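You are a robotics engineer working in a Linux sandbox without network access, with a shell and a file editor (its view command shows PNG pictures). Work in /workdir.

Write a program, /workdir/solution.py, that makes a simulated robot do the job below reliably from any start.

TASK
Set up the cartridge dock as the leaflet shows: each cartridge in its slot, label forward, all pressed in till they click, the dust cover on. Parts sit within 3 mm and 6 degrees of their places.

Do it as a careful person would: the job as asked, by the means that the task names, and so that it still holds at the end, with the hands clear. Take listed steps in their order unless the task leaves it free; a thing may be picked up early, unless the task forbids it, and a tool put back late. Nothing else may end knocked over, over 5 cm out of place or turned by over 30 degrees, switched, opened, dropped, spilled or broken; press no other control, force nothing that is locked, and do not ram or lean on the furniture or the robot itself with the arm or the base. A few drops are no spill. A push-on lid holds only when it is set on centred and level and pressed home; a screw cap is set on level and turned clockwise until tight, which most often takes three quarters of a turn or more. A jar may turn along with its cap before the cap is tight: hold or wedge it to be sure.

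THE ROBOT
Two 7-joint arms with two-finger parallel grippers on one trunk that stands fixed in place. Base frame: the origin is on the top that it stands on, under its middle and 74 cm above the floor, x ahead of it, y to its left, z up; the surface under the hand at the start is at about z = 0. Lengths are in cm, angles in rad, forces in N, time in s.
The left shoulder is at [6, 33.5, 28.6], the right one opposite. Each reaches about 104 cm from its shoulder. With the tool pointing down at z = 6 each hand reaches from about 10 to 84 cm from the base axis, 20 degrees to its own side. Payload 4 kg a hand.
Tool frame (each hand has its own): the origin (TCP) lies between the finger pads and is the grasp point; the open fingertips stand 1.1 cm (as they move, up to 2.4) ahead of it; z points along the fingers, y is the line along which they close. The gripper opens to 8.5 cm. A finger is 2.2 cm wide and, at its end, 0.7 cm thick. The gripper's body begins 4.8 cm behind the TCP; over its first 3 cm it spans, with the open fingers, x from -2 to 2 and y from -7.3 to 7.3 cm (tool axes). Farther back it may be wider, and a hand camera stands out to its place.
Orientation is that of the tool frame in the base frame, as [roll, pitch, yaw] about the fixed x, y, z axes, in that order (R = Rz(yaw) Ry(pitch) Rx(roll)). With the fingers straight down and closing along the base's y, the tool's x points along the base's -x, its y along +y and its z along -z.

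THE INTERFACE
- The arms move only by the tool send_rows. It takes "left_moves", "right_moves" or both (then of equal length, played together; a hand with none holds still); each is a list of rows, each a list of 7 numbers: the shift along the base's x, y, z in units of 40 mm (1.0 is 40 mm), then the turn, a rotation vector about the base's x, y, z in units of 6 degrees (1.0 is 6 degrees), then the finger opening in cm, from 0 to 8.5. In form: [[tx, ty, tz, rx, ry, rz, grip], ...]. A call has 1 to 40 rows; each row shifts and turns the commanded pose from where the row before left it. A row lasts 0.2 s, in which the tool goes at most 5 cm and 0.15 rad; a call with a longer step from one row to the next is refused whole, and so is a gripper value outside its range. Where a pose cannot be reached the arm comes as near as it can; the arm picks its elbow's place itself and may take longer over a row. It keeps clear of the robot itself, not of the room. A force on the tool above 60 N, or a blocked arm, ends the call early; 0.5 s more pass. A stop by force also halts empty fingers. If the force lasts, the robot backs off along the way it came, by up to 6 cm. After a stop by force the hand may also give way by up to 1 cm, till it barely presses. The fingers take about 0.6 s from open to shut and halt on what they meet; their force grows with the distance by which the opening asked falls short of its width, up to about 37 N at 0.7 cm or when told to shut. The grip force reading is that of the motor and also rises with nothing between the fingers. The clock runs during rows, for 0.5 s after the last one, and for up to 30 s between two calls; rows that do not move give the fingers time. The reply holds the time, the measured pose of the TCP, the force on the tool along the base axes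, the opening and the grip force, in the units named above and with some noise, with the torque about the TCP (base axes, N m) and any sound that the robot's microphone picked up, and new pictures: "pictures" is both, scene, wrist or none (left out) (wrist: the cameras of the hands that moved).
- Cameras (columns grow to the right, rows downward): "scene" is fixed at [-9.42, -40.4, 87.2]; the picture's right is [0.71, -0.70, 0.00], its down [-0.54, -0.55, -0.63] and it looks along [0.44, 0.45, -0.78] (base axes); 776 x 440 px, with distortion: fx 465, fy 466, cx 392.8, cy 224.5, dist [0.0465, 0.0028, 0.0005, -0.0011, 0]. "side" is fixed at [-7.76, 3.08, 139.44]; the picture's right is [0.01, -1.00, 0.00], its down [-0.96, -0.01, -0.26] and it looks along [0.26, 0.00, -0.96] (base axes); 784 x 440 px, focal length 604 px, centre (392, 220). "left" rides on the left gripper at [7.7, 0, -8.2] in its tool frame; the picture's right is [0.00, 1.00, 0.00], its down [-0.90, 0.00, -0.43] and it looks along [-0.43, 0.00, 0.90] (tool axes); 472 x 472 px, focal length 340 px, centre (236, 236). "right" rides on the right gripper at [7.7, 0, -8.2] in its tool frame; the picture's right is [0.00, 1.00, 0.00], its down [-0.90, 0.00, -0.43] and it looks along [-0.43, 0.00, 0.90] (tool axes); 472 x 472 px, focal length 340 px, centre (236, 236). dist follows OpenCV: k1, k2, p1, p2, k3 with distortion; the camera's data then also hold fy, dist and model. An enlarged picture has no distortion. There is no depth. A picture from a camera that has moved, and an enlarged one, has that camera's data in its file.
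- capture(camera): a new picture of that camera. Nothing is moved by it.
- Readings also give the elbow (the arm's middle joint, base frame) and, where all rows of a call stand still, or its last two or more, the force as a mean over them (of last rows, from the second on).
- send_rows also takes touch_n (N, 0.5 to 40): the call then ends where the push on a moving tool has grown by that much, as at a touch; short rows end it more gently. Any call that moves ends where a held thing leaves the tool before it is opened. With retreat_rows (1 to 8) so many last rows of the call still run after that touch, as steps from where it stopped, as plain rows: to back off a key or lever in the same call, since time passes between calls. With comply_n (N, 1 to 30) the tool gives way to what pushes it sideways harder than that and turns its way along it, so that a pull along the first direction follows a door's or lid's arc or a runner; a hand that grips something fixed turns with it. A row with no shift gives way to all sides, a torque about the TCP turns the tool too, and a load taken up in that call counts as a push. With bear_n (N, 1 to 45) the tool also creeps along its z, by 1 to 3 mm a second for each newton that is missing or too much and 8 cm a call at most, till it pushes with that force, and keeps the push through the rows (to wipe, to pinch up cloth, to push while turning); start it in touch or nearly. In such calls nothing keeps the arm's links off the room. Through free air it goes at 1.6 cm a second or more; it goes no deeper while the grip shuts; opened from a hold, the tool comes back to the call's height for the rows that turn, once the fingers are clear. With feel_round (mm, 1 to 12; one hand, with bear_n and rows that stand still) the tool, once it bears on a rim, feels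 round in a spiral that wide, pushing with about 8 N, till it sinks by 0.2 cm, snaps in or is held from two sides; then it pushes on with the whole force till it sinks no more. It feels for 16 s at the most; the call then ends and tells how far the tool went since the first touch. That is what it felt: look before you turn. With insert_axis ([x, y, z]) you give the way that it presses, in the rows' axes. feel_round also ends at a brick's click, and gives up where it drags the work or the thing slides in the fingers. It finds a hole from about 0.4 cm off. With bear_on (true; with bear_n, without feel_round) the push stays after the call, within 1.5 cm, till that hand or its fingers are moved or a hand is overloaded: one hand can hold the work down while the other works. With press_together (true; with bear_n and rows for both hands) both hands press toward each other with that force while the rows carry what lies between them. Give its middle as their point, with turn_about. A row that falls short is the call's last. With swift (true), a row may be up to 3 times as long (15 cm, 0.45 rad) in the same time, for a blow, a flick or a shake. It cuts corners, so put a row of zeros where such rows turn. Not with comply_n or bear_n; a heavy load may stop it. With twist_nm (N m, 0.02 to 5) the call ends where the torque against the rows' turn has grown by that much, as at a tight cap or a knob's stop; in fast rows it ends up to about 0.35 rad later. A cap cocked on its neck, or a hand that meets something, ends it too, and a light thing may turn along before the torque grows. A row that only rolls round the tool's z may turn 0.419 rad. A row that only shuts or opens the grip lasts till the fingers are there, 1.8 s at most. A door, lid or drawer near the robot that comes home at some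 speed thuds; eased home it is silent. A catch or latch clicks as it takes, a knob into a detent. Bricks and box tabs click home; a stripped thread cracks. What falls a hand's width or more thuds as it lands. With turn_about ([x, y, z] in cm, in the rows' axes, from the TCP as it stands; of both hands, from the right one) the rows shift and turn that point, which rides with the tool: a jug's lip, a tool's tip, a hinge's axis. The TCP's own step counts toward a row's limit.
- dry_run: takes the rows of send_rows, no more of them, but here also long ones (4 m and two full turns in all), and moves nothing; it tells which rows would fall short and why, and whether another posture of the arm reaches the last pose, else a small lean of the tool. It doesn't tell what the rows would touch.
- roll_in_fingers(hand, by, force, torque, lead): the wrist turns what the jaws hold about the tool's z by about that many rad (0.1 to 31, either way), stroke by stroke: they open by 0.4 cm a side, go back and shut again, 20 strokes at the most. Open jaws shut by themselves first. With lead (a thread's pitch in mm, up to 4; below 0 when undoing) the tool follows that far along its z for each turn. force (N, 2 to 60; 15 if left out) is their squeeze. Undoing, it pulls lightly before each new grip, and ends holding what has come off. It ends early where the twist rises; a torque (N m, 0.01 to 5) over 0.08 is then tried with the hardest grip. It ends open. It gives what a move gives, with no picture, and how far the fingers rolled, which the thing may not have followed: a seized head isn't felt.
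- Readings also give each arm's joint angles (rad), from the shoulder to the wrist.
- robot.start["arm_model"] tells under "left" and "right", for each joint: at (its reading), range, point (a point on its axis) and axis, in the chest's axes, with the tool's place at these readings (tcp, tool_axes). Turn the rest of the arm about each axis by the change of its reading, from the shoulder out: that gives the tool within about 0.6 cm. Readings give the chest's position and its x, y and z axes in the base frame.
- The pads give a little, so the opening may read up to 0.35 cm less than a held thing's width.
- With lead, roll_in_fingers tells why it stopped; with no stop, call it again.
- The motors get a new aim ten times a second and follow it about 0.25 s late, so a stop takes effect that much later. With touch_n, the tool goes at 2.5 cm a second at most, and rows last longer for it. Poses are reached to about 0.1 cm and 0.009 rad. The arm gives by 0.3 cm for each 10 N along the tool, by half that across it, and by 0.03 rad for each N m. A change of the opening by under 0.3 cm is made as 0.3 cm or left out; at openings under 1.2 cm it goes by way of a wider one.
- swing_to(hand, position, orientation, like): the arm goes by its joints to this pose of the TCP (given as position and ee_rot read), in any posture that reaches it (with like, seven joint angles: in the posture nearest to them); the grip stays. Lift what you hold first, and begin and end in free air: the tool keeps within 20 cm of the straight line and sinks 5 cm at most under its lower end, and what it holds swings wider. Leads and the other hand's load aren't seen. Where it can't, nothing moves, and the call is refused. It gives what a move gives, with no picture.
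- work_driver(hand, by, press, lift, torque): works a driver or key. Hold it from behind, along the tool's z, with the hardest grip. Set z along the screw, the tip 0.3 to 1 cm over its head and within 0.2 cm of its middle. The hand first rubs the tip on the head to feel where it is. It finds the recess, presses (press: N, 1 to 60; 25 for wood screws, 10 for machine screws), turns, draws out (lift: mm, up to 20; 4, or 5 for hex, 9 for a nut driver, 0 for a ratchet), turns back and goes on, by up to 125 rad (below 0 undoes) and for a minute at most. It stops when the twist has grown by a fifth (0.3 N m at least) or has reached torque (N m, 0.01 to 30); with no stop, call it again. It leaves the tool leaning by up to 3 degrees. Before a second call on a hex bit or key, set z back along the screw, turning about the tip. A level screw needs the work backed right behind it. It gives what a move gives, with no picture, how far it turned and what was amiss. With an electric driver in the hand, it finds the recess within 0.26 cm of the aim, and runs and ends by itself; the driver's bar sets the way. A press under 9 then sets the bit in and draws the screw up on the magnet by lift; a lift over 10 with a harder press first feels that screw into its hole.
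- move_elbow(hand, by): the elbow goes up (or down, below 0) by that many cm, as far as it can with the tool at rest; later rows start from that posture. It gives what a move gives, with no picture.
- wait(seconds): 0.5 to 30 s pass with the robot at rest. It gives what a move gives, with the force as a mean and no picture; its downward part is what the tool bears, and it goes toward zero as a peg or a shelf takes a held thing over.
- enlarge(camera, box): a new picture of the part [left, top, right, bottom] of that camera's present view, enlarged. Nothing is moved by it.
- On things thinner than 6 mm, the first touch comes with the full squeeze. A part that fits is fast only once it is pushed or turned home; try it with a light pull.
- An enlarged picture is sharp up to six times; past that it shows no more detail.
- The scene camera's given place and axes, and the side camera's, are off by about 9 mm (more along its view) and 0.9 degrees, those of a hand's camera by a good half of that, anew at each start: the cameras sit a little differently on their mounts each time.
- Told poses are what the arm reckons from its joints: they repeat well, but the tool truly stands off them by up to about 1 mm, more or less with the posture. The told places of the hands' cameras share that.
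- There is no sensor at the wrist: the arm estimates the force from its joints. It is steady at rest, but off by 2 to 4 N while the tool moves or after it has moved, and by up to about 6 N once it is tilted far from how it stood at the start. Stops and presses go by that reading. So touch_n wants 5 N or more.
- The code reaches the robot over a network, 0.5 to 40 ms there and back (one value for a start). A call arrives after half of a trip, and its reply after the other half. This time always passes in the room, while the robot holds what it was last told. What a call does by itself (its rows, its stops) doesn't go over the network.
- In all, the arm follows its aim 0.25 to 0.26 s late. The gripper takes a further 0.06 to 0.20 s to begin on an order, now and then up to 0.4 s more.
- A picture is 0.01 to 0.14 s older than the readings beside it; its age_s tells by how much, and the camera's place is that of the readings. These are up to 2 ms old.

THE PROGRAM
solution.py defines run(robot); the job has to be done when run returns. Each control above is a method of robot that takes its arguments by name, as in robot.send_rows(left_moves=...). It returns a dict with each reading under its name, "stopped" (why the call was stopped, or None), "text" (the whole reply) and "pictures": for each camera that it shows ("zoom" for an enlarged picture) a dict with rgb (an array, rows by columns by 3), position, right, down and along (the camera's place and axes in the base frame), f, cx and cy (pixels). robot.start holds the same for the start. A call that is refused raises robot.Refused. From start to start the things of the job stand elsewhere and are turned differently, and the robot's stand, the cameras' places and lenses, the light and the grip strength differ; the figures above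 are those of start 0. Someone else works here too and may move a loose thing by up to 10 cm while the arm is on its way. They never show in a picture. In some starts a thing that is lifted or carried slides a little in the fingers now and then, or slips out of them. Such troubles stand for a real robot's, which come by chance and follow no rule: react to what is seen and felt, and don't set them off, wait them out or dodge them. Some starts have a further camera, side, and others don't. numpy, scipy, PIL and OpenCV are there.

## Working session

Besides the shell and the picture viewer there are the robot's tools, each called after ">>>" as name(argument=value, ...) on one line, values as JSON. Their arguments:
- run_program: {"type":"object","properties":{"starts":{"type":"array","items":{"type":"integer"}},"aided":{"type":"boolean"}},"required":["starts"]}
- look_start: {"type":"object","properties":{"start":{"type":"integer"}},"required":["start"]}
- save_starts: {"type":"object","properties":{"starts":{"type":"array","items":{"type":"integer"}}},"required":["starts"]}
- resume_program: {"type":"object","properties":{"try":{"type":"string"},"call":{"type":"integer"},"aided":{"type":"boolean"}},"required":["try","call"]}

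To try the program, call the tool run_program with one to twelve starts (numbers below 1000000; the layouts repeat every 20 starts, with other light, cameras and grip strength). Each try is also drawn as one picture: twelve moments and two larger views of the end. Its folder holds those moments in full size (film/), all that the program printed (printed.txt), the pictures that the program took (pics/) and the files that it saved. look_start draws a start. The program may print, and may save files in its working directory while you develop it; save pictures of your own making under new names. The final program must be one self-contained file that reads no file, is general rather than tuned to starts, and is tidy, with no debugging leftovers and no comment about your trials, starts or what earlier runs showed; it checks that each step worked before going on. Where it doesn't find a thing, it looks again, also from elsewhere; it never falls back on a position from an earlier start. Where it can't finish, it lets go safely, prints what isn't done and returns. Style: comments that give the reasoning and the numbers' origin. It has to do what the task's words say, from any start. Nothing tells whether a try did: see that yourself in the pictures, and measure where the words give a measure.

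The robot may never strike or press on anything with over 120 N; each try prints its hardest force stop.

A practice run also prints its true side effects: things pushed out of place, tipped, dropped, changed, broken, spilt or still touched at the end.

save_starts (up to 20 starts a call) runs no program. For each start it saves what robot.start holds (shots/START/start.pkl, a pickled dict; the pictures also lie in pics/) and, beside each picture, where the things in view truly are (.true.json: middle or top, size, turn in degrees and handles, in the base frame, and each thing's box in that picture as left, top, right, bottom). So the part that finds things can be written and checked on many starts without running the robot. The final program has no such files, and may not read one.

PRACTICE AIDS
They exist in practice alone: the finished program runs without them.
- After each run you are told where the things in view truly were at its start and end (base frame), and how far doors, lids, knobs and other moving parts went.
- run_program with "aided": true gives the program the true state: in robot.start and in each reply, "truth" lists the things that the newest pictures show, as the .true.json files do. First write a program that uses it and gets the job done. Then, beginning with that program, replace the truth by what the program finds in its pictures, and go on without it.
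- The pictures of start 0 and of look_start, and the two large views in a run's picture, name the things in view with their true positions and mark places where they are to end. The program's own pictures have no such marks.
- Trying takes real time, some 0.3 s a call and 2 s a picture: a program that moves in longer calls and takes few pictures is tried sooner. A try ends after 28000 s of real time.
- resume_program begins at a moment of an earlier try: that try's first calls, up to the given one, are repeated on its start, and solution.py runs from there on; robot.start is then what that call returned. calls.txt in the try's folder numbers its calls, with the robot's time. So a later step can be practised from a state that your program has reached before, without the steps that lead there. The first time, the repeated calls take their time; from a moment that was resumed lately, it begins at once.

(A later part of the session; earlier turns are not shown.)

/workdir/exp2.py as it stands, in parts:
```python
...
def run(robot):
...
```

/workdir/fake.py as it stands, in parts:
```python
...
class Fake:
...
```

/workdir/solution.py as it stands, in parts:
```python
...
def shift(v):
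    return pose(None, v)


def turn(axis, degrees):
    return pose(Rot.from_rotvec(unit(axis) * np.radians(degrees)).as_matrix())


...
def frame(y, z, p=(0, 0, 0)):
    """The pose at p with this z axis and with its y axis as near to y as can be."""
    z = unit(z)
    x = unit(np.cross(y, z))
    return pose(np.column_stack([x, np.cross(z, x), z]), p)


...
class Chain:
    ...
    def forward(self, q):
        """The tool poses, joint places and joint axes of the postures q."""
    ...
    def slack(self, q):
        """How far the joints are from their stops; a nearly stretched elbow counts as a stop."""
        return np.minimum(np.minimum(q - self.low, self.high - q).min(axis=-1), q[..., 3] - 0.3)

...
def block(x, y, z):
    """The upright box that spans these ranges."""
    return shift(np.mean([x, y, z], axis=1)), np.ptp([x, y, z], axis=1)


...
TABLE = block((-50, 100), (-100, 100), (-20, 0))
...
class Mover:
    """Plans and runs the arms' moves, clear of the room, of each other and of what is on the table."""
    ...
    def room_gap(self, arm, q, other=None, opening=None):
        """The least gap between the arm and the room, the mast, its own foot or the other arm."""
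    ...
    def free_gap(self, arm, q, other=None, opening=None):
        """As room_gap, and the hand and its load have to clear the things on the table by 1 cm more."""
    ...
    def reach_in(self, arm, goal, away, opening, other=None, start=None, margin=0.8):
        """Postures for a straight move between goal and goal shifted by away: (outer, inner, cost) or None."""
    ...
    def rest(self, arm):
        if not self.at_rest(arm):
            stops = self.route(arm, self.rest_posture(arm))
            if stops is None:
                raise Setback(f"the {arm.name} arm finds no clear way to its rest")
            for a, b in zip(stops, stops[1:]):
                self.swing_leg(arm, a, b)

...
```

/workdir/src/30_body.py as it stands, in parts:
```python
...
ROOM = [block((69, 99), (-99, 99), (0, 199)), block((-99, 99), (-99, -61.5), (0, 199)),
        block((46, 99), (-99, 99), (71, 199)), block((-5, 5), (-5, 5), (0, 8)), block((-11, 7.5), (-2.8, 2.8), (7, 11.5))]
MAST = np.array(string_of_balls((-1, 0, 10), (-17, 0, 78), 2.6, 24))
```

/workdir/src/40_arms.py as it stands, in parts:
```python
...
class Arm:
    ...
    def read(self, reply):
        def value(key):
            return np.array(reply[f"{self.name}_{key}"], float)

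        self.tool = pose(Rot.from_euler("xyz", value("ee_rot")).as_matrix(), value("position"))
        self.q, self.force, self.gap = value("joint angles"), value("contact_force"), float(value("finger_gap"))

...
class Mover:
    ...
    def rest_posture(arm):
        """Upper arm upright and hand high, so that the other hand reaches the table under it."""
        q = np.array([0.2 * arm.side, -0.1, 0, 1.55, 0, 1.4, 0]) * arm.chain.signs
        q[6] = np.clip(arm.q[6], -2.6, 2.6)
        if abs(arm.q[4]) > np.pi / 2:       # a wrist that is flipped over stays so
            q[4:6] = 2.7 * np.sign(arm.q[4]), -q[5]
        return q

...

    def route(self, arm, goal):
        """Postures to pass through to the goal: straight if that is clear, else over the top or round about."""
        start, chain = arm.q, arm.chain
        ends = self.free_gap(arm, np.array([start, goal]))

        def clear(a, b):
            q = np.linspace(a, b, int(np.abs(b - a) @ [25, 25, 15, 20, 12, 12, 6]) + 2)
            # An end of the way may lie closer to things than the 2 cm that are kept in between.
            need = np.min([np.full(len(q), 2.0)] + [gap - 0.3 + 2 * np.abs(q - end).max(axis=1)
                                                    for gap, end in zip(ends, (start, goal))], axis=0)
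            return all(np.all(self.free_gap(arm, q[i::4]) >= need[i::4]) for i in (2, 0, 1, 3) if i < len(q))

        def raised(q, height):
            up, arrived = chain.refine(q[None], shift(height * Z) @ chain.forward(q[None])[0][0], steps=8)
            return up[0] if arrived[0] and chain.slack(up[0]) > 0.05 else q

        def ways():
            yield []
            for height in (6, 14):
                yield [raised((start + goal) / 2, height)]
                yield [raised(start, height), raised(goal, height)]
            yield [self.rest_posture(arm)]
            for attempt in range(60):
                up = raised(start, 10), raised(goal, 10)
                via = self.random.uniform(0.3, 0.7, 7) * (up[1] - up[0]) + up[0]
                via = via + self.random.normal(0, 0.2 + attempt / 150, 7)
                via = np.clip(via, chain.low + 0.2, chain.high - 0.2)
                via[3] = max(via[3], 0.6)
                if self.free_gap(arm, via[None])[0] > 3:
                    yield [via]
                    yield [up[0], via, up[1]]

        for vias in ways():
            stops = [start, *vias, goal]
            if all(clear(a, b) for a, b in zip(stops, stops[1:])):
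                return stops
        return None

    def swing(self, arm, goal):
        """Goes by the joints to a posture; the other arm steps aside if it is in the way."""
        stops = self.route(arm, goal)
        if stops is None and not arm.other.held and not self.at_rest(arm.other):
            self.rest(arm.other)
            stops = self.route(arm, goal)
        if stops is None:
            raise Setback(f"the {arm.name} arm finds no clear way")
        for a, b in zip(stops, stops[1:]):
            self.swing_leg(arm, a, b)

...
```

>>> run_program(starts=[0], aided=true)

```text
start 0: the program crashed; ended at 11 s after 6 calls; force stops 0; side effects: none; picture: runs/006_start0/film.png
truly, at the start (base frame, cm): dust cover middle [39.8, 39.5, 4.3], turned -153.0 degrees; purple design cartridge middle [23.7, 35.4, 1.7], turned 174.0 degrees; yellow design cartridge middle [34.9, -14.0, 1.7], turned -32.0 degrees; green design cartridge middle [28.4, 23.4, 1.7], turned 159.0 degrees; red design cartridge middle [25.2, -20.5, 1.7], turned 2.0 degrees; blue design cartridge middle [12.3, 18.7, 0.8], turned 128.0 degrees; orange design cartridge middle [17.3, -1.6, 1.7], turned 158.0 degrees; link stick middle [22.0, 8.0, 3.2], turned -90.0 degrees; selector knob middle [20.1, -30.5, 0.9], turned -14.0 degrees; dock leaflet middle [60.1, 8.3, 13.3], turned -90.0 degrees; cartridge dock middle [36.0, 8.0, 3.2], turned -90.0 degrees; blue project board middle [32.5, 8.0, 1.0], turned -90.0 degrees
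truly, at the end (base frame, cm): dust cover middle [39.8, 39.5, 4.3], turned -153.0 degrees; purple design cartridge middle [23.7, 35.4, 1.7], turned 174.0 degrees; yellow design cartridge middle [34.9, -14.0, 1.7], turned -32.0 degrees; green design cartridge middle [28.4, 23.4, 1.7], turned 159.0 degrees; red design cartridge middle [25.2, -20.5, 1.7], turned 2.0 degrees; blue design cartridge middle [12.3, 18.7, 0.8], turned 128.0 degrees; orange design cartridge middle [17.3, -1.6, 1.7], turned 158.0 degrees; link stick middle [22.0, 8.0, 3.2], turned -90.0 degrees; selector knob middle [20.1, -30.5, 0.9], turned -14.0 degrees
[[ 0.    0.99  0.1  23.77]
 [ 0.   -0.1   0.99 36.1 ]
 [ 1.    0.   -0.    1.7 ]
 [ 0.    0.    0.    1.  ]]
Traceback (most recent call last):
  File "solution.py", line 473, in run
    T=pick(A,[P@GA,P@GA@turn(Z,180)],5.4); GA=np.linalg.inv(P)@T; snap(m,A,name+'_A')
  File "solution.py", line 460, in pick
    m.swing(a,r[0]); m.fingers(a,opening); m.line(a,shift(1.5*Z)@T); o=m.rows(a,T,step=.5,touch_n=6); say('down',a,o)
    ~~~~~~~^^^^^^^^
  File "solution.py", line 387, in swing
    raise Setback(f"the {arm.name} arm finds no clear way")
<run_path>.Setback: the right arm finds no clear way
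```

```bash
cd /workdir; head -c 5000 runs/006_start0/printed.txt | cut -c1-420
```

```text
[[ 0.    0.99  0.1  23.77]
 [ 0.   -0.1   0.99 36.1 ]
 [ 1.    0.   -0.    1.7 ]
 [ 0.    0.    0.    1.  ]]
Traceback (most recent call last):
  File "solution.py", line 473, in run
    T=pick(A,[P@GA,P@GA@turn(Z,180)],5.4); GA=np.linalg.inv(P)@T; snap(m,A,name+'_A')
  File "solution.py", line 460, in pick
    m.swing(a,r[0]); m.fingers(a,opening); m.line(a,shift(1.5*Z)@T); o=m.rows(a,T,step=.5,touch_n=6); say('down',a,o)
    ~~~~~~~^^^^^^^^
  File "solution.py", line 387, in swing
    raise Setback(f"the {arm.name} arm finds no clear way")
<run_path>.Setback: the right arm finds no clear way
```

```bash
cd /workdir; sed -i 's/\[0.2 \* arm.side, -0.1, 0, 1.55, 0, 1.4, 0\]/[0.45 * arm.side, -0.3, 0, 1.5, 0, 1.6, 0]/' src/40_arms.py; sed -i 's/block((46, 99), (-99, 99), (71, 199))/block((47, 99), (-99, 99), (72, 199))/' src/30_body.py
cat src/*.py exp2.py > solution.py; cat > t2.py <<'EOF'
import solution as S,sys
from fake import Fake
S.snap=lambda *a,**k:None; S.say=lambda *a:None
f=Fake(0,S); S.run(f); print(f.t)
EOF
python3 t2.py 2>&1 | tail -70
```

```text
  swing left [40.1 28.4 53.1] [-0.29 -0.15 -0.66  1.38  0.35  1.55  2.51] 0.54
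  swing left [30.6 44.7 51. ] [-0.45 -0.3   0.    1.5   0.    1.6   2.44] 0.66
  swing right [ 29.9 -35.   34.8] [-0.62  0.19 -0.58  1.64  0.02  1.77  2.35] 0.56
  swing right [ 30.6 -44.7  51. ] [-0.45 -0.3  -0.    1.5  -0.    1.6   2.56] 0.58
[[ 0.     0.995  0.105 23.773]
 [ 0.    -0.105  0.995 36.096]
 [ 1.     0.    -0.     1.7  ]
 [ 0.     0.     0.     1.   ]]
Traceback (most recent call last):
  File "/workdir/t2.py", line 4, in <module>
    f=Fake(0,S); S.run(f); print(f.t)
                 ~~~~~^^^
  File "/workdir/solution.py", line 473, in run
    T=pick(A,[P@GA,P@GA@turn(Z,180)],5.4); GA=np.linalg.inv(P)@T; snap(m,A,name+'_A')
  File "/workdir/solution.py", line 460, in pick
    m.swing(a,r[0]); m.fingers(a,opening); m.line(a,shift(1.5*Z)@T); o=m.rows(a,T,step=.5,touch_n=6); say('down',a,o)
    ~~~~~~~^^^^^^^^
  File "/workdir/solution.py", line 387, in swing
    raise Setback(f"the {arm.name} arm finds no clear way")
solution.Setback: the right arm finds no clear way
```

```bash
cd /workdir; cat > t1.py <<'EOF'
import solution as k,time
from solution import *
from fake import Fake
boxes=[TABLE,block((16,49),(-25,41),(0,5.6)),(shift([57,8,13.3])@turn(Y,27),(1,42,30)),block((30,49),(30,48),(0,7.7))]
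m=Mover(Fake(0,k),lambda:boxes)
for a in m.arms: m.rest(a)
for s in(1,-1):
    r=m.reach_in(m.right,frame(s*X,-Z,(23.7,35.7,3.4)),8*Z,5.4); print(r)
    q=np.linspace(m.right.q,r[0],14); print(m.free_gap(m.right,q),m.room_gap(m.right,q)); print(m.right.chain.forward(q)[0][:,:3,3].T)
EOF
python3 t1.py
```

```text
  swing left [40.1 28.4 53.1] [-0.29 -0.15 -0.66  1.38  0.35  1.55  2.51] 0.54
  swing left [30.6 44.7 51. ] [-0.45 -0.3   0.    1.5   0.    1.6   2.44] 0.66
  swing right [ 29.9 -35.   34.8] [-0.62  0.19 -0.58  1.64  0.02  1.77  2.35] 0.56
  swing right [ 30.6 -44.7  51. ] [-0.45 -0.3  -0.    1.5  -0.    1.6   2.56] 0.58
(array([ 1.481,  1.281,  1.089,  0.402, -1.021,  1.66 ,  0.445]), array([ 1.528,  1.362,  1.076,  0.539, -1.04 ,  1.511,  0.512]), np.float64(4.704088962036479))
[12.356 12.696  7.632  2.418 -3.072 -8.143 -6.387 -3.519 -0.235  3.497  6.633 10.486  6.626  2.013] [12.356 12.696  7.632  2.418 -3.072 -8.143 -6.387 -3.519 -0.235  3.497  7.724 12.861  6.626  5.387]
[[ 30.585  36.007  41.37   46.444  50.951  54.588  57.042  58.013  57.237  54.505  49.699  42.822  34.037  23.7  ]
 [-44.711 -42.696 -39.676 -35.559 -30.305 -23.942 -16.576  -8.402   0.296   9.142  17.669  25.333  31.541  35.7  ]
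 [ 51.025  50.859  50.264  49.192  47.62   45.547  42.983  39.941  36.428  32.439  27.96   22.969  17.448  11.4  ]]
(array([ 1.481,  1.281,  1.089,  0.4  ,  2.12 , -1.661,  0.444]), array([ 1.528,  1.362,  1.076,  0.537,  2.101, -1.511,  0.511]), np.float64(6.517396987398285))
[ 12.356   5.826   1.034  -4.213  -7.087 -11.988 -15.297 -15.335 -15.043  -6.521   4.892  11.074   6.615   2.013] [ 12.356   5.826   1.034  -4.213  -7.087 -11.988 -15.297 -15.335 -15.043  -6.521   4.892  11.074   6.615   5.387]
[[ 30.585  39.814  49.699  59.945  69.877  78.324  83.739  84.632  80.184  70.768  58.061  44.567  32.68   23.7  ]
 [-44.711 -52.192 -56.92  -57.554 -52.947 -42.565 -26.924  -7.836  11.77   28.526  39.636  43.827  41.768  35.7  ]
 [ 51.025  54.303  58.833  64.383  70.208  75.05   77.38   75.83   69.688  59.269  45.989  32.063  19.904  11.4  ]]
```

```bash
cd /workdir; python3 - <<'EOF'
s=open('src/40_arms.py').read()
a=s.index("    def route("); b=s.index("    def swing(")
s=s[:a]+'''    def route(self, arm, goal):
        """Postures to pass through to the goal, or None; a blocked way is bent round its tightest spot."""
        ends = list(zip((arm.q, goal), self.free_gap(arm, np.array([arm.q, goal]))))

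        def shortfall(q):
            # An end of the way may lie closer to things than the 2 cm that are kept in between.
            need = np.min([np.minimum(gap - 0.3 + 2 * np.abs(q - end).max(axis=1), 2) for end, gap in ends], axis=0)
            return need - self.free_gap(arm, q)

        def tightest(a, b):
            q = np.linspace(a, b, int(np.abs(b - a) @ [20, 20, 12, 16, 10, 10, 5]) + 3)
            for batch in (q[1::4], q):
                lack = shortfall(batch)
                if lack.max() > 0:
                    return batch[lack.argmax()]
            return None

        def connect(a, b, depth):
            spot = tightest(a, b)
            if spot is None:
                return [a, b]
            if depth == 0:
                return None
            vias = spot + self.random.normal(0, 1, (160, 7)) * np.linspace(0.08, 0.6, 160)[:, None]
            vias = vias[arm.chain.slack(vias) > 0.1]
            vias = vias[self.free_gap(arm, vias) > 4]
            length = sum(np.abs(vias - end).max(axis=1) + 0.3 * np.linalg.norm(vias - end, axis=1) for end in (a, b))
            vias = vias[np.argsort(length)]
            for deeper, count in ((0, 12), (depth - 1, 3))[:depth]:
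                for via in vias[:count]:
                    first = connect(a, via, deeper)
                    second = first and connect(via, b, deeper)
                    if second:
                        return first + second[1:]
            return None

        return connect(arm.q, goal, 3) if ends[1][1] > -1.5 else None

'''+s[b:]
open('src/40_arms.py','w').write(s)
EOF
cat src/*.py exp2.py > solution.py; time python3 t2.py 2>&1 | tail -70
```

```text
  swing left [45.7 31.7 39. ] [-0.13  0.03 -0.36  1.62  0.28  1.28  2.59] 0.36
  swing left [30.6 44.7 51. ] [-0.45 -0.3   0.    1.5   0.    1.6   2.44] 0.36
  swing right [ 37.2 -24.1  29.7] [-0.36  0.3  -0.83  1.66  0.18  1.46  2.46] 0.32
  swing right [ 30.6 -44.7  51. ] [-0.45 -0.3  -0.    1.5  -0.    1.6   2.56] 0.83
[[ 0.     0.995  0.105 23.773]
 [ 0.    -0.105  0.995 36.096]
 [ 1.     0.    -0.     1.7  ]
 [ 0.     0.     0.     1.   ]]
  swing right [ 14.  -12.9  38.1] [ 0.28 -0.01  0.25  2.14 -0.71  1.79  1.8 ] 0.77
  swing right [39.2  5.1 30. ] [ 0.88  0.63  0.67  1.27 -0.87  1.72  1.07] 0.87
  swing right [23.7 35.7 11.3] [ 1.48  1.28  1.09  0.4  -1.02  1.66  0.34] 0.87
1.6104757245040744
1.6104757245040744
  swing right [41.1 24.1 33. ] [ 0.75  0.69  0.22  1.22 -1.15  1.29  1.18] 0.87
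  swing right [35.  -1.4 17.9] [-0.24  0.51 -0.75  2.25 -1.16  0.42  2.25] 1.08
  swing left [35.   5.7 22.7] [ 0.24  0.25  0.07  2.24 -1.14  0.9   0.69] 1.76
  swing right [ 30.6 -44.7  51. ] [-0.45 -0.3  -0.    1.5  -0.    1.6   2.06] 0.88
  swing left [50.9  7.9 21.3] [ 0.1   0.34 -0.56  2.06 -2.17 -0.31  0.63] 1.07
  swing left [38.3 15.8 16.4] [-0.1   0.44 -0.79  1.97 -2.74 -0.9   0.67] 0.59
   goal [38.3 15.8  8.4]
  swing left [23.8 56.2 53.8] [-0.45 -0.3   0.    1.5  -2.7  -1.6   0.7 ] 0.82
[[  0.     -0.999   0.035  25.224]
 [  0.     -0.035  -0.999 -21.2  ]
 [  1.      0.      0.      1.7  ]
 [  0.      0.      0.      1.   ]]
  swing left [39.9 43.5 38.3] [-0.05  0.07 -0.33  1.76 -2.46 -1.48  0.31] 0.4
  swing left [48.   9.5 25.6] [ 0.38  0.52 -0.61  1.52 -2.43 -1.35  0.06] 0.45
  swing left [ 25.2 -20.8  11.3] [ 0.82  0.97 -0.88  1.29 -2.4  -1.22 -0.19] 0.45
1.6104757245034074
1.6104757245034074
  swing left [ 33.9 -14.7  14.5] [ 0.3   0.97 -1.25  1.63 -2.12 -0.99 -0.28] 0.51
  swing left [35.   1.4 17.9] [-0.54  1.23 -1.68  2.24 -1.75 -0.67 -0.21] 0.84
  swing right [35.  -5.7 22.7] [ 0.24  0.24  0.07  2.24 -1.14  0.9   0.68] 1.38
  swing left [40.4 21.9 16.8] [-0.72  0.86 -1.52  2.   -2.31 -1.12  0.11] 0.51
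  swing left [43.5 38.7 22.4] [-0.63  0.47 -1.01  1.83 -2.44 -1.28  0.11] 0.51
  swing left [23.8 56.2 53.8] [-0.45 -0.3   0.    1.5  -2.7  -1.6   0.11] 1.01
  swing right [54.8 12.9 27. ] [ 0.56  0.5  -0.37  1.69 -2.05 -0.34  0.51] 1.1
  swing right [33.9 15.9 16.4] [ 0.8   0.78 -0.49  1.26 -2.78 -1.19  0.26] 0.85
   goal [33.9  15.95  8.4 ]
  swing right [ 48.4 -36.8  42.6] [ 0.01  0.12 -0.44  1.6  -2.38 -1.42  0.16] 0.79
  swing right [ 23.8 -56.2  53.8] [-0.45 -0.3  -0.    1.5  -2.7  -1.6   0.27] 0.46
  swing right [ 48.1 -27.   33.6] [ 0.05  0.24 -0.54  1.63 -2.53 -1.34 -0.03] 0.54
  swing right [22.   8.  13.5] [ 0.55  0.79 -1.07  1.76 -2.36 -1.09 -0.33] 0.54
  swing right [39.  -1.5 15.7] [ 0.13  0.77 -1.07  1.68 -2.41 -1.15  0.16] 0.49
   goal [39.   -1.45  7.7 ]
  swing right [ 45.9 -43.2  43.6] [-0.22  0.02 -0.37  1.59 -2.59 -1.33  0.34] 0.74
  swing right [ 23.8 -56.2  53.8] [-0.45 -0.3  -0.    1.5  -2.7  -1.6   0.18] 0.37
  swing left [42.9 20.4 37.6] [ 0.25  0.25 -0.6   1.52 -2.53 -1.61  0.29] 0.7
  swing left [ 20.1 -30.5  10.7] [ 1.09  1.11 -0.79  0.88 -2.43 -1.37 -0.11] 0.86
  swing left [ 41.1 -14.8  20.6] [ 0.01  0.78 -1.08  1.97 -1.36 -0.18  0.11] 1.19
  swing left [36.  8. 24.] [-0.81  0.95 -0.92  2.31 -1.18  0.72 -0.35] 0.9
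  swing right [ 37.5 -37.9  35.8] [-0.19 -0.23 -0.42  2.04 -2.65 -1.06  0.18] 0.54
  swing right [ 54.4 -26.   23.1] [-0.46  0.27 -0.77  2.16 -1.9  -0.3  -0.25] 0.77
  swing right [ 49.2 -12.6  19.2] [-0.59  0.52 -0.94  2.22 -1.52  0.09 -0.46] 0.38
  swing right [36. -4. 24.] [-0.72  0.77 -1.11  2.29 -1.14  0.47 -0.68] 0.38
  swing right [ 44.1 -19.9  28.7] [-0.59  0.24 -0.55  1.89 -0.57  1.04 -0.68] 0.57
  swing right [ 30.6 -44.7  51. ] [-0.45 -0.3  -0.    1.5  -0.    1.6  -0.68] 0.57
  swing left [44.7  0.4 14. ] [-0.06  0.65 -0.9   1.99 -2.3  -0.39 -0.04] 1.12
  swing left [33.1 -1.4 15.1] [ 0.47  0.57 -0.65  1.76 -2.73 -0.95  0.29] 0.56
   goal [33.1  -1.45  7.15]
  swing left [39.8 39.5 21. ] [-1.13  0.59 -1.4   1.94 -2.5  -1.17 -0.99] 1.59
  swing left [36.  10.4 20.4] [-0.23  0.86 -1.59  1.86 -2.26 -1.39 -0.  ] 0.98
  swing left [43.6 37.6 32.5] [-0.34  0.28 -0.79  1.69 -2.48 -1.49 -0.01] 0.79
  swing left [23.8 56.2 53.8] [-0.45 -0.3   0.    1.5  -2.7  -1.6  -0.01] 0.79
206.0427531340642
real	0m2.610s
user	0m2.612s
sys	0m0.158s
```

```bash
cd /workdir; sed -i 's/\[0.45 \* arm.side, -0.3/[0.35 * arm.side, -0.3/; s/q\[4:6\] = 2.7 \*/q[4:6] = 2.9 */' src/40_arms.py; cat src/*.py exp2.py > solution.py; python3 t2.py | tail -1
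```

```text
203.9515381589329
```

>>> run_program(starts=[0], aided=true)

```text
start 0: the program crashed; ended at 50 s after 29 calls; force stops 0; side effects: cd purple is still touched; picture: runs/007_start0/film.png
truly, at the start (base frame, cm): dust cover middle [39.8, 39.5, 4.3], turned -153.0 degrees; purple design cartridge middle [23.7, 35.4, 1.7], turned 174.0 degrees; yellow design cartridge middle [34.9, -14.0, 1.7], turned -32.0 degrees; green design cartridge middle [28.4, 23.4, 1.7], turned 159.0 degrees; red design cartridge middle [25.2, -20.5, 1.7], turned 2.0 degrees; blue design cartridge middle [12.3, 18.7, 0.8], turned 128.0 degrees; orange design cartridge middle [17.3, -1.6, 1.7], turned 158.0 degrees; link stick middle [22.0, 8.0, 3.2], turned -90.0 degrees; selector knob middle [20.1, -30.5, 0.9], turned -14.0 degrees; dock leaflet middle [60.1, 8.3, 13.3], turned -90.0 degrees; cartridge dock middle [36.0, 8.0, 3.2], turned -90.0 degrees; blue project board middle [32.5, 8.0, 1.0], turned -90.0 degrees
truly, at the end (base frame, cm): dust cover middle [39.8, 39.5, 4.3], turned -153.0 degrees; purple design cartridge middle [35.0, -0.5, 16.5], turned -180.0 degrees; yellow design cartridge middle [34.9, -14.0, 1.7], turned -32.0 degrees; green design cartridge middle [28.4, 23.4, 1.7], turned 159.0 degrees; red design cartridge middle [25.2, -20.5, 1.7], turned 2.0 degrees; blue design cartridge middle [12.3, 18.7, 0.8], turned 128.0 degrees; orange design cartridge middle [17.3, -1.6, 1.7], turned 158.0 degrees; link stick middle [22.0, 8.0, 3.2], turned -90.0 degrees; selector knob middle [20.1, -30.5, 0.9], turned -14.0 degrees; cartridge dock middle [36.0, 8.0, 3.2], turned -90.0 degrees; blue project board middle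 [32.5, 8.0, 1.0], turned -90.0 degrees; dock leaflet middle [60.1, 8.3, 13.3], turned -90.0 degrees
[[ 0.    0.99  0.1  23.77]
 [ 0.   -0.1   0.99 36.1 ]
 [ 1.    0.   -0.    1.7 ]
 [ 0.    0.    0.    1.  ]]
down t 20.3 [23.73 35.71  3.32] F [1.5 1.9 0.3] M [-0.28, 0.11, 0.27] gap 5.4 [] real 17
shut t 22.4 [23.72 35.7   3.4 ] F [1.2 1.5 0.6] M [-0.25, 0.17, 0.13] gap 4.2 [] real 19
1.6104757245040744
1.6104757245040744
in t 41.6 [34.91  1.43 18.35] F [-2.4  2.7 -0.7] M [-0.15, -0.19, 0.29] gap 2.75 [] real 42
shut t 42.9 [34.97  1.44 18.34] F [-1.   2.4 -1.2] M [0.21, -0.16, 0.48] gap 1.6 [] real 44
   A t 42.9 [34.98 -1.5  17.94] F [ 0.4  0.6 -0.5] M [-0.18, 0.05, -0.06] gap 4.2 [] real 44
Traceback (most recent call last):
  File "solution.py", line 486, in run
    insert(B,G@GB,1.4,name); m.fingers(B,2.6); m.line(B,shift(8*Z)@B.aim); snap(m,B,name+'_done'); m.rest(B)
    ~~~~~~^^^^^^^^^^^^^^^^^
  File "solution.py", line 463, in insert
    r=m.reach_in(a,T,8*Z,1.6); m.swing(a,r[0]); m.line(a,shift((depth+.3)*Z)@T); snap(m,a,name+'_hover')
                               ~~~~~~~^^^^^^^^
  File "solution.py", line 389, in swing
    self.swing_leg(arm, a, b)
    ~~~~~~~~~~~~~~^^^^^^^^^^^
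  File "solution.py", line 401, in swing_leg
    reply = self.call("swing_to", hand=arm.name, position=path[-1].tolist(), like=b.tolist(),
  File "solution.py", line 273, in call
    raise Setback(f"{control} was refused: {refusal}") from None
<run_path>.Setback: swing_to was refused: it found no way there; nothing moved
```

```bash
cd /workdir; cat runs/007_start0/printed.txt | cut -c1-520
```

```text
[[ 0.    0.99  0.1  23.77]
 [ 0.   -0.1   0.99 36.1 ]
 [ 1.    0.   -0.    1.7 ]
 [ 0.    0.    0.    1.  ]]
down t 20.3 [23.73 35.71  3.32] F [1.5 1.9 0.3] M [-0.28, 0.11, 0.27] gap 5.4 [] real 17
shut t 22.4 [23.72 35.7   3.4 ] F [1.2 1.5 0.6] M [-0.25, 0.17, 0.13] gap 4.2 [] real 19
1.6104757245040744
1.6104757245040744
in t 41.6 [34.91  1.43 18.35] F [-2.4  2.7 -0.7] M [-0.15, -0.19, 0.29] gap 2.75 [] real 42
shut t 42.9 [34.97  1.44 18.34] F [-1.   2.4 -1.2] M [0.21, -0.16, 0.48] gap 1.6 [] real 44
   A t 42.9 [34.98 -1.5  17.94] F [ 0.4  0.6 -0.5] M [-0.18, 0.05, -0.06] gap 4.2 [] real 44
Traceback (most recent call last):
  File "solution.py", line 486, in run
    insert(B,G@GB,1.4,name); m.fingers(B,2.6); m.line(B,shift(8*Z)@B.aim); snap(m,B,name+'_done'); m.rest(B)
    ~~~~~~^^^^^^^^^^^^^^^^^
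  File "solution.py", line 463, in insert
    r=m.reach_in(a,T,8*Z,1.6); m.swing(a,r[0]); m.line(a,shift((depth+.3)*Z)@T); snap(m,a,name+'_hover')
                               ~~~~~~~^^^^^^^^
  File "solution.py", line 389, in swing
    self.swing_leg(arm, a, b)
    ~~~~~~~~~~~~~~^^^^^^^^^^^
  File "solution.py", line 401, in swing_leg
    reply = self.call("swing_to", hand=arm.name, position=path[-1].tolist(), like=b.tolist(),
  File "solution.py", line 273, in call
    raise Setback(f"{control} was refused: {refusal}") from None
<run_path>.Setback: swing_to was refused: it found no way there; nothing moved
```

```bash
cd /workdir && ls -la && ls runs src && wc -l src/*.py exp2.py fake.py && cat src/00_head.py src/10_geom.py src/20_kin.py src/30_body.py
```

```text
total 140
drwxr-xr-x  8 agent agent  4096 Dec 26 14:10 .
drwxr-xr-x 22 root  root   4096 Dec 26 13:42 ..
-rw-r--r--  1 agent agent   293 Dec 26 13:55 cal0.pkl
-rw-r--r--  1 agent agent  1102 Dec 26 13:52 dev.py
-rw-r--r--  1 agent agent  4226 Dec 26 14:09 exp2.py
-rw-r--r--  1 agent agent  2290 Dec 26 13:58 explib.py
-rw-r--r--  1 agent agent  1397 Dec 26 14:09 fake.py
-rw-r--r--  1 agent agent 21560 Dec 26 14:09 k.py
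-rw-r--r--  1 agent agent  3002 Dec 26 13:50 lib0.py
-rw-r--r--  1 agent agent  2712 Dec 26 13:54 m1.py
-rw-r--r--  1 agent agent  2797 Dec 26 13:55 m2.py
-rw-r--r--  1 agent agent   950 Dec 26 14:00 m3.py
-rw-r--r--  1 agent agent  1357 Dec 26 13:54 meas.py
-rw-r--r--  1 agent agent   396 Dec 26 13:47 mont.py
drwxr-xr-x  2 agent agent  4096 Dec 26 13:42 pics
drwxr-xr-x  8 agent agent  4096 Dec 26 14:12 runs
drwxr-xr-x 22 agent agent  4096 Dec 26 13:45 shots
-rw-r--r--  1 agent agent 25646 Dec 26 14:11 solution.py
drwxr-xr-x  2 agent agent  4096 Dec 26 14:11 src
drwxr-xr-x  3 agent agent  4096 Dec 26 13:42 start0
-rw-r--r--  1 agent agent   474 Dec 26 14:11 t1.py
-rw-r--r--  1 agent agent   129 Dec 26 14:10 t2.py
drwxr-xr-x  2 agent agent  4096 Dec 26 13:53 tmp
runs:
002_start0
003_start0
004_start0
005_start0
006_start0
007_start0

src:
00_head.py
10_geom.py
20_kin.py
30_body.py
40_arms.py
    9 src/00_head.py
   55 src/10_geom.py
   78 src/20_kin.py
   71 src/30_body.py
  231 src/40_arms.py
   53 exp2.py
   23 fake.py
  520 total
import functools
import itertools

import cv2
import numpy as np
from scipy import ndimage
from scipy.optimize import least_squares, linear_sum_assignment
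from scipy.spatial.transform import Rotation as Rot

# ----------------------------------------------------------------------------- geometry
# Poses are 4 x 4 matrices, lengths are in cm, and angles are in degrees unless they are joint angles.
X, Y, Z = np.eye(3)


def unit(v):
    v = np.asarray(v, float)
    return v / (np.linalg.norm(v, axis=-1, keepdims=True) + 1e-12)


def pose(R=None, p=(0, 0, 0)):
    T = np.eye(4)
    if R is not None:
        T[:3, :3] = R
    T[:3, 3] = p
    return T


def shift(v):
    return pose(None, v)


def turn(axis, degrees):
    return pose(Rot.from_rotvec(unit(axis) * np.radians(degrees)).as_matrix())


def twist(d):
    """A small change of pose: a shift in cm, then a rotation vector in rad."""
    return pose(Rot.from_rotvec(d[3:6]).as_matrix(), d[:3])


def frame(y, z, p=(0, 0, 0)):
    """The pose at p with this z axis and with its y axis as near to y as can be."""
    z = unit(z)
    x = unit(np.cross(y, z))
    return pose(np.column_stack([x, np.cross(z, x), z]), p)


def apply(T, points):
    return np.asarray(points, float) @ T[:3, :3].T + T[:3, 3]


def angle_between(a, b):
    return float(np.degrees(np.arccos(np.clip(unit(a) @ unit(b), -1, 1))))


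def apart(A, B):
    """How far two poses differ, in cm and in degrees."""
    cosine = (np.trace(A[:3, :3].T @ B[:3, :3]) - 1) / 2
    return float(np.linalg.norm(A[:3, 3] - B[:3, 3])), float(np.degrees(np.arccos(np.clip(cosine, -1, 1))))


def corners(centre, size):
    return np.array(centre, float) + np.array(list(itertools.product((-.5, .5), repeat=3))) * size


# ----------------------------------------------------------------------------- arm kinematics
class Chain:
    """One arm's kinematics, from the model that the robot tells; it works on many postures at once."""

    def __init__(self, model, chest):
        self.at = np.array(model["at"])
        self.low, self.high = np.array(model["range"]).T
        self.points = apply(chest, model["point"])
        self.axes = unit(model["axis"]) @ chest[:3, :3].T
        self.tool = chest @ pose(Rot.from_matrix(np.array(model["tool_axes"]).T).as_matrix(), model["tcp"])
        tool, joints, axes = (a[0] for a in self.forward(np.zeros((1, 7))))
        self.upright = tool[:3, :3]
        self.signs = np.sign(axes.sum(axis=1))
        self.base = joints[0] * [1, 1, 0]
        self.shoulder = self.base + Z * joints[1, 2]
        self.upper, self.fore, self.hand = np.diff([joints[1, 2], joints[3, 2], joints[5, 2], tool[2, 3]])

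    def forward(self, q):
        """The tool poses, joint places and joint axes of the postures q."""
        n = len(q)
        R, t = np.tile(np.eye(3), (n, 1, 1)), np.zeros((n, 3))
        joints, axes = np.empty((n, 7, 3)), np.empty((n, 7, 3))
        for i, (point, axis) in enumerate(zip(self.points, self.axes)):
            joints[:, i], axes[:, i] = R @ point + t, R @ axis
            K = np.cross(np.eye(3), axis)
            a = (q[:, i] - self.at[i])[:, None, None]
            R = R @ (np.eye(3) + np.sin(a) * K + (1 - np.cos(a)) * (K @ K))
            t = joints[:, i] - R @ point
        T = np.tile(np.eye(4), (n, 1, 1))
        T[:, :3, :3], T[:, :3, 3] = R, t
        return T @ self.tool, joints, axes

    def refine(self, q, goal, steps=6):
        """Moves each posture the least way to its goal pose; also tells which ones arrive."""
        q = np.array(q, float)
        for step in range(steps + 1):
            T, joints, axes = self.forward(q)
            # 30 cm of shift weigh as much as one radian, about the length of the hand.
            error = np.hstack([(goal[..., :3, 3] - T[:, :3, 3]) / 30,
                               np.cross(T[:, :3, :3], goal[..., :3, :3], axis=-2).sum(axis=-1) / 2])
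            if step < steps:
                J = np.concatenate([np.cross(axes, T[:, None, :3, 3] - joints) / 30, axes], axis=2)
                dq = (J @ np.linalg.solve(J.transpose(0, 2, 1) @ J + 1e-4 * np.eye(6), error[..., None]))[..., 0]
                q += dq / np.maximum(1, np.abs(dq).max(axis=1, keepdims=True) / 0.3)
        return q, np.linalg.norm(error, axis=1) < 0.002

    def slack(self, q):
        """How far the joints are from their stops; a nearly stretched elbow counts as a stop."""
        return np.minimum(np.minimum(q - self.low, self.high - q).min(axis=-1), q[..., 3] - 0.3)

    def solve(self, goal, swivels=(0, -20, 20, -40, 40, -60, 60, -80, 80)):
        """Postures for a tool pose: the closed form of an arm without offsets, then refined."""
        reach = goal[:3, 3] - self.hand * goal[:3, 2] - self.shoulder
        d, a, b = np.linalg.norm(reach), self.upper, self.fore
        bend = np.arccos(np.clip((d * d - a * a - b * b) / (2 * a * b), -1, 1))
        if not 0.25 < bend < self.high[3]:
            return np.zeros((0, 7))
        along = reach / d
        side = unit(np.cross(Z, along))
        lift = np.arccos((a * a + d * d - b * b) / (2 * a * d))
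        s = np.radians(swivels)[:, None]
        out = np.cos(s) * np.cross(along, side) + np.sin(s) * side
        up = np.cos(lift) * along + np.sin(lift) * out
        hinge = np.cross(out, along)
        upper = np.stack([np.cross(hinge, up), hinge, up], axis=2)
        wrist = (upper @ turn(Y, np.degrees(bend))[:3, :3]).transpose(0, 2, 1) @ goal[:3, :3] @ self.upright.T

        def zyz(R, sign):
            return np.column_stack([np.arctan2(sign * R[:, 1, 2], sign * R[:, 0, 2]),
                                    sign * np.arccos(np.clip(R[:, 2, 2], -1, 1)),
                                    np.arctan2(sign * R[:, 2, 1], -sign * R[:, 2, 0])])

        seeds = np.vstack([np.column_stack([zyz(upper, i), np.full(len(s), bend), zyz(wrist, j)])
                           for i in (1, -1) for j in (1, -1)]) * self.signs
        q, arrived = self.refine(seeds, goal)
        return q[arrived & (self.slack(q) > 0.05)]


# ----------------------------------------------------------------------------- clearance
# What moves is a set of balls (x, y, z, radius); what stands still is a list of boxes (pose, size).
def tip_ahead(opening):
    """How far the fingertips stand ahead of the TCP: they ride on 5.7 cm links, 1.1 cm open, 2.4 cm shut."""
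    return float(np.sqrt(5.7 ** 2 - (opening / 2 - 0.55) ** 2) - 3.28)


def string_of_balls(a, b, radius, count):
    return [[*p, radius] for p in np.linspace(a, b, count)]


@functools.lru_cache(maxsize=None)
def hand_balls(opening):
    """The hand in its tool frame, traced from pictures that one hand took of the other."""
    y, tip = opening / 2, tip_ahead(opening)
    finger = [[x, y + dy, tip - 0.1, 0.1] for x in (-1, 0, 1) for dy in (0.1, 0.58)]
    finger += [[x, y + 0.34, tip - z, 0.34] for x in (-0.76, 0, 0.76) for z in (0.4, 1.0, 1.7, 2.5, 3.4)]
    finger += [[x, y + 0.9, tip - z, 0.42] for x in (-0.4, 0.4) for z in (1.1, 1.9, 2.8, 3.7)]
    for x in (-1, 1):
        finger += string_of_balls((0.8 * x, y + 2.3, tip - 5.1), (0.8 * x, 5.7 + min(y, 2) / 3, -6.8 - y / 2), 0.75, 4)
        finger += string_of_balls((0.9 * x, y + 0.8, tip - 4.5), (1.3 * x, 1.3, -8.5), 0.75, 4)
    palm = [[0, -1, -6.7, 1.9], [0, 1, -6.7, 1.9], [0, -2.4, -8.6, 2.1], [0, 2.4, -8.6, 2.1], [-4.3, 0, -10, 2.3]]
    wrist = string_of_balls((0, 0, -12.5), (0, 0, -24.5), 4.1, 5)
    cameras = [[8, 0, -9.6, 2], [5.3, 0, -11.4, 1]] + string_of_balls((5.8, -3, -15.6), (5.8, 3, -15.6), 2.3, 3)
    return np.vstack([finger, np.array(finger) * [1, -1, 1, 1], palm, wrist, cameras])


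def place_balls(T, balls):
    """The balls at each of the poses T."""
    centres = balls[:, :3] @ np.swapaxes(T[..., :3, :3], -1, -2) + T[..., None, :3, 3]
    return np.concatenate([centres, np.broadcast_to(balls[:, 3:], centres.shape[:-1] + (1,))], axis=-1)


def link_balls(joints):
    """Upper arm and forearm; their housings are 4.6 cm in radius and bulge to 6.2 cm at the joints."""
    shoulder, elbow, wrist = joints[:, None, 1], joints[:, None, 3], joints[:, None, 5]
    s = np.linspace(0, 1, 9)[:, None]
    centres = np.concatenate([shoulder + s * (elbow - shoulder), elbow + s[1:] * (wrist - elbow)], axis=1)
    radii = np.array([6.2, 5.6, 5, 5, 5, 5, 5, 5.6, 6.2, 5.6, 5, 4.6, 4.4, 4.4, 4.6, 5.2, 5.8])
    return np.concatenate([centres, np.tile(radii[:, None], (len(joints), 1, 1))], axis=2)


def gap_to_boxes(balls, boxes):
    """For each set of balls, the least gap to any box; below 0 they overlap."""
    gap = np.full(balls.shape[:-2], 99.0)
    for T, size in boxes:
        out = np.abs((balls[..., :3] - T[:3, 3]) @ T[:3, :3]) - np.asarray(size) / 2
        distance = np.linalg.norm(np.maximum(out, 0), axis=-1) + np.minimum(out.max(axis=-1), 0)
        gap = np.minimum(gap, (distance - balls[..., 3]).min(axis=-1))
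    return gap


def gap_to_balls(balls, others):
    a, b = balls[..., :3], others[..., :3]
    square = (a * a).sum(-1)[..., None] + (b * b).sum(-1)[..., None, :] - 2 * a @ np.swapaxes(b, -1, -2)
    return (np.sqrt(np.maximum(square, 0)) - balls[..., 3:] - others[..., None, :, 3]).min(axis=(-1, -2))


def block(x, y, z):
    """The upright box that spans these ranges."""
    return shift(np.mean([x, y, z], axis=1)), np.ptp([x, y, z], axis=1)


# The work cell round the robot's stand, at its tightest: the wall ahead, the wall on the right, the shelf
# with its lamp, and the foot of the camera mast between the arms.
TABLE = block((-50, 100), (-100, 100), (-20, 0))
ROOM = [block((69, 99), (-99, 99), (0, 199)), block((-99, 99), (-99, -61.5), (0, 199)),
        block((47, 99), (-99, 99), (72, 199)), block((-5, 5), (-5, 5), (0, 8)), block((-11, 7.5), (-2.8, 2.8), (7, 11.5))]
MAST = np.array(string_of_balls((-1, 0, 10), (-17, 0, 78), 2.6, 24))
```

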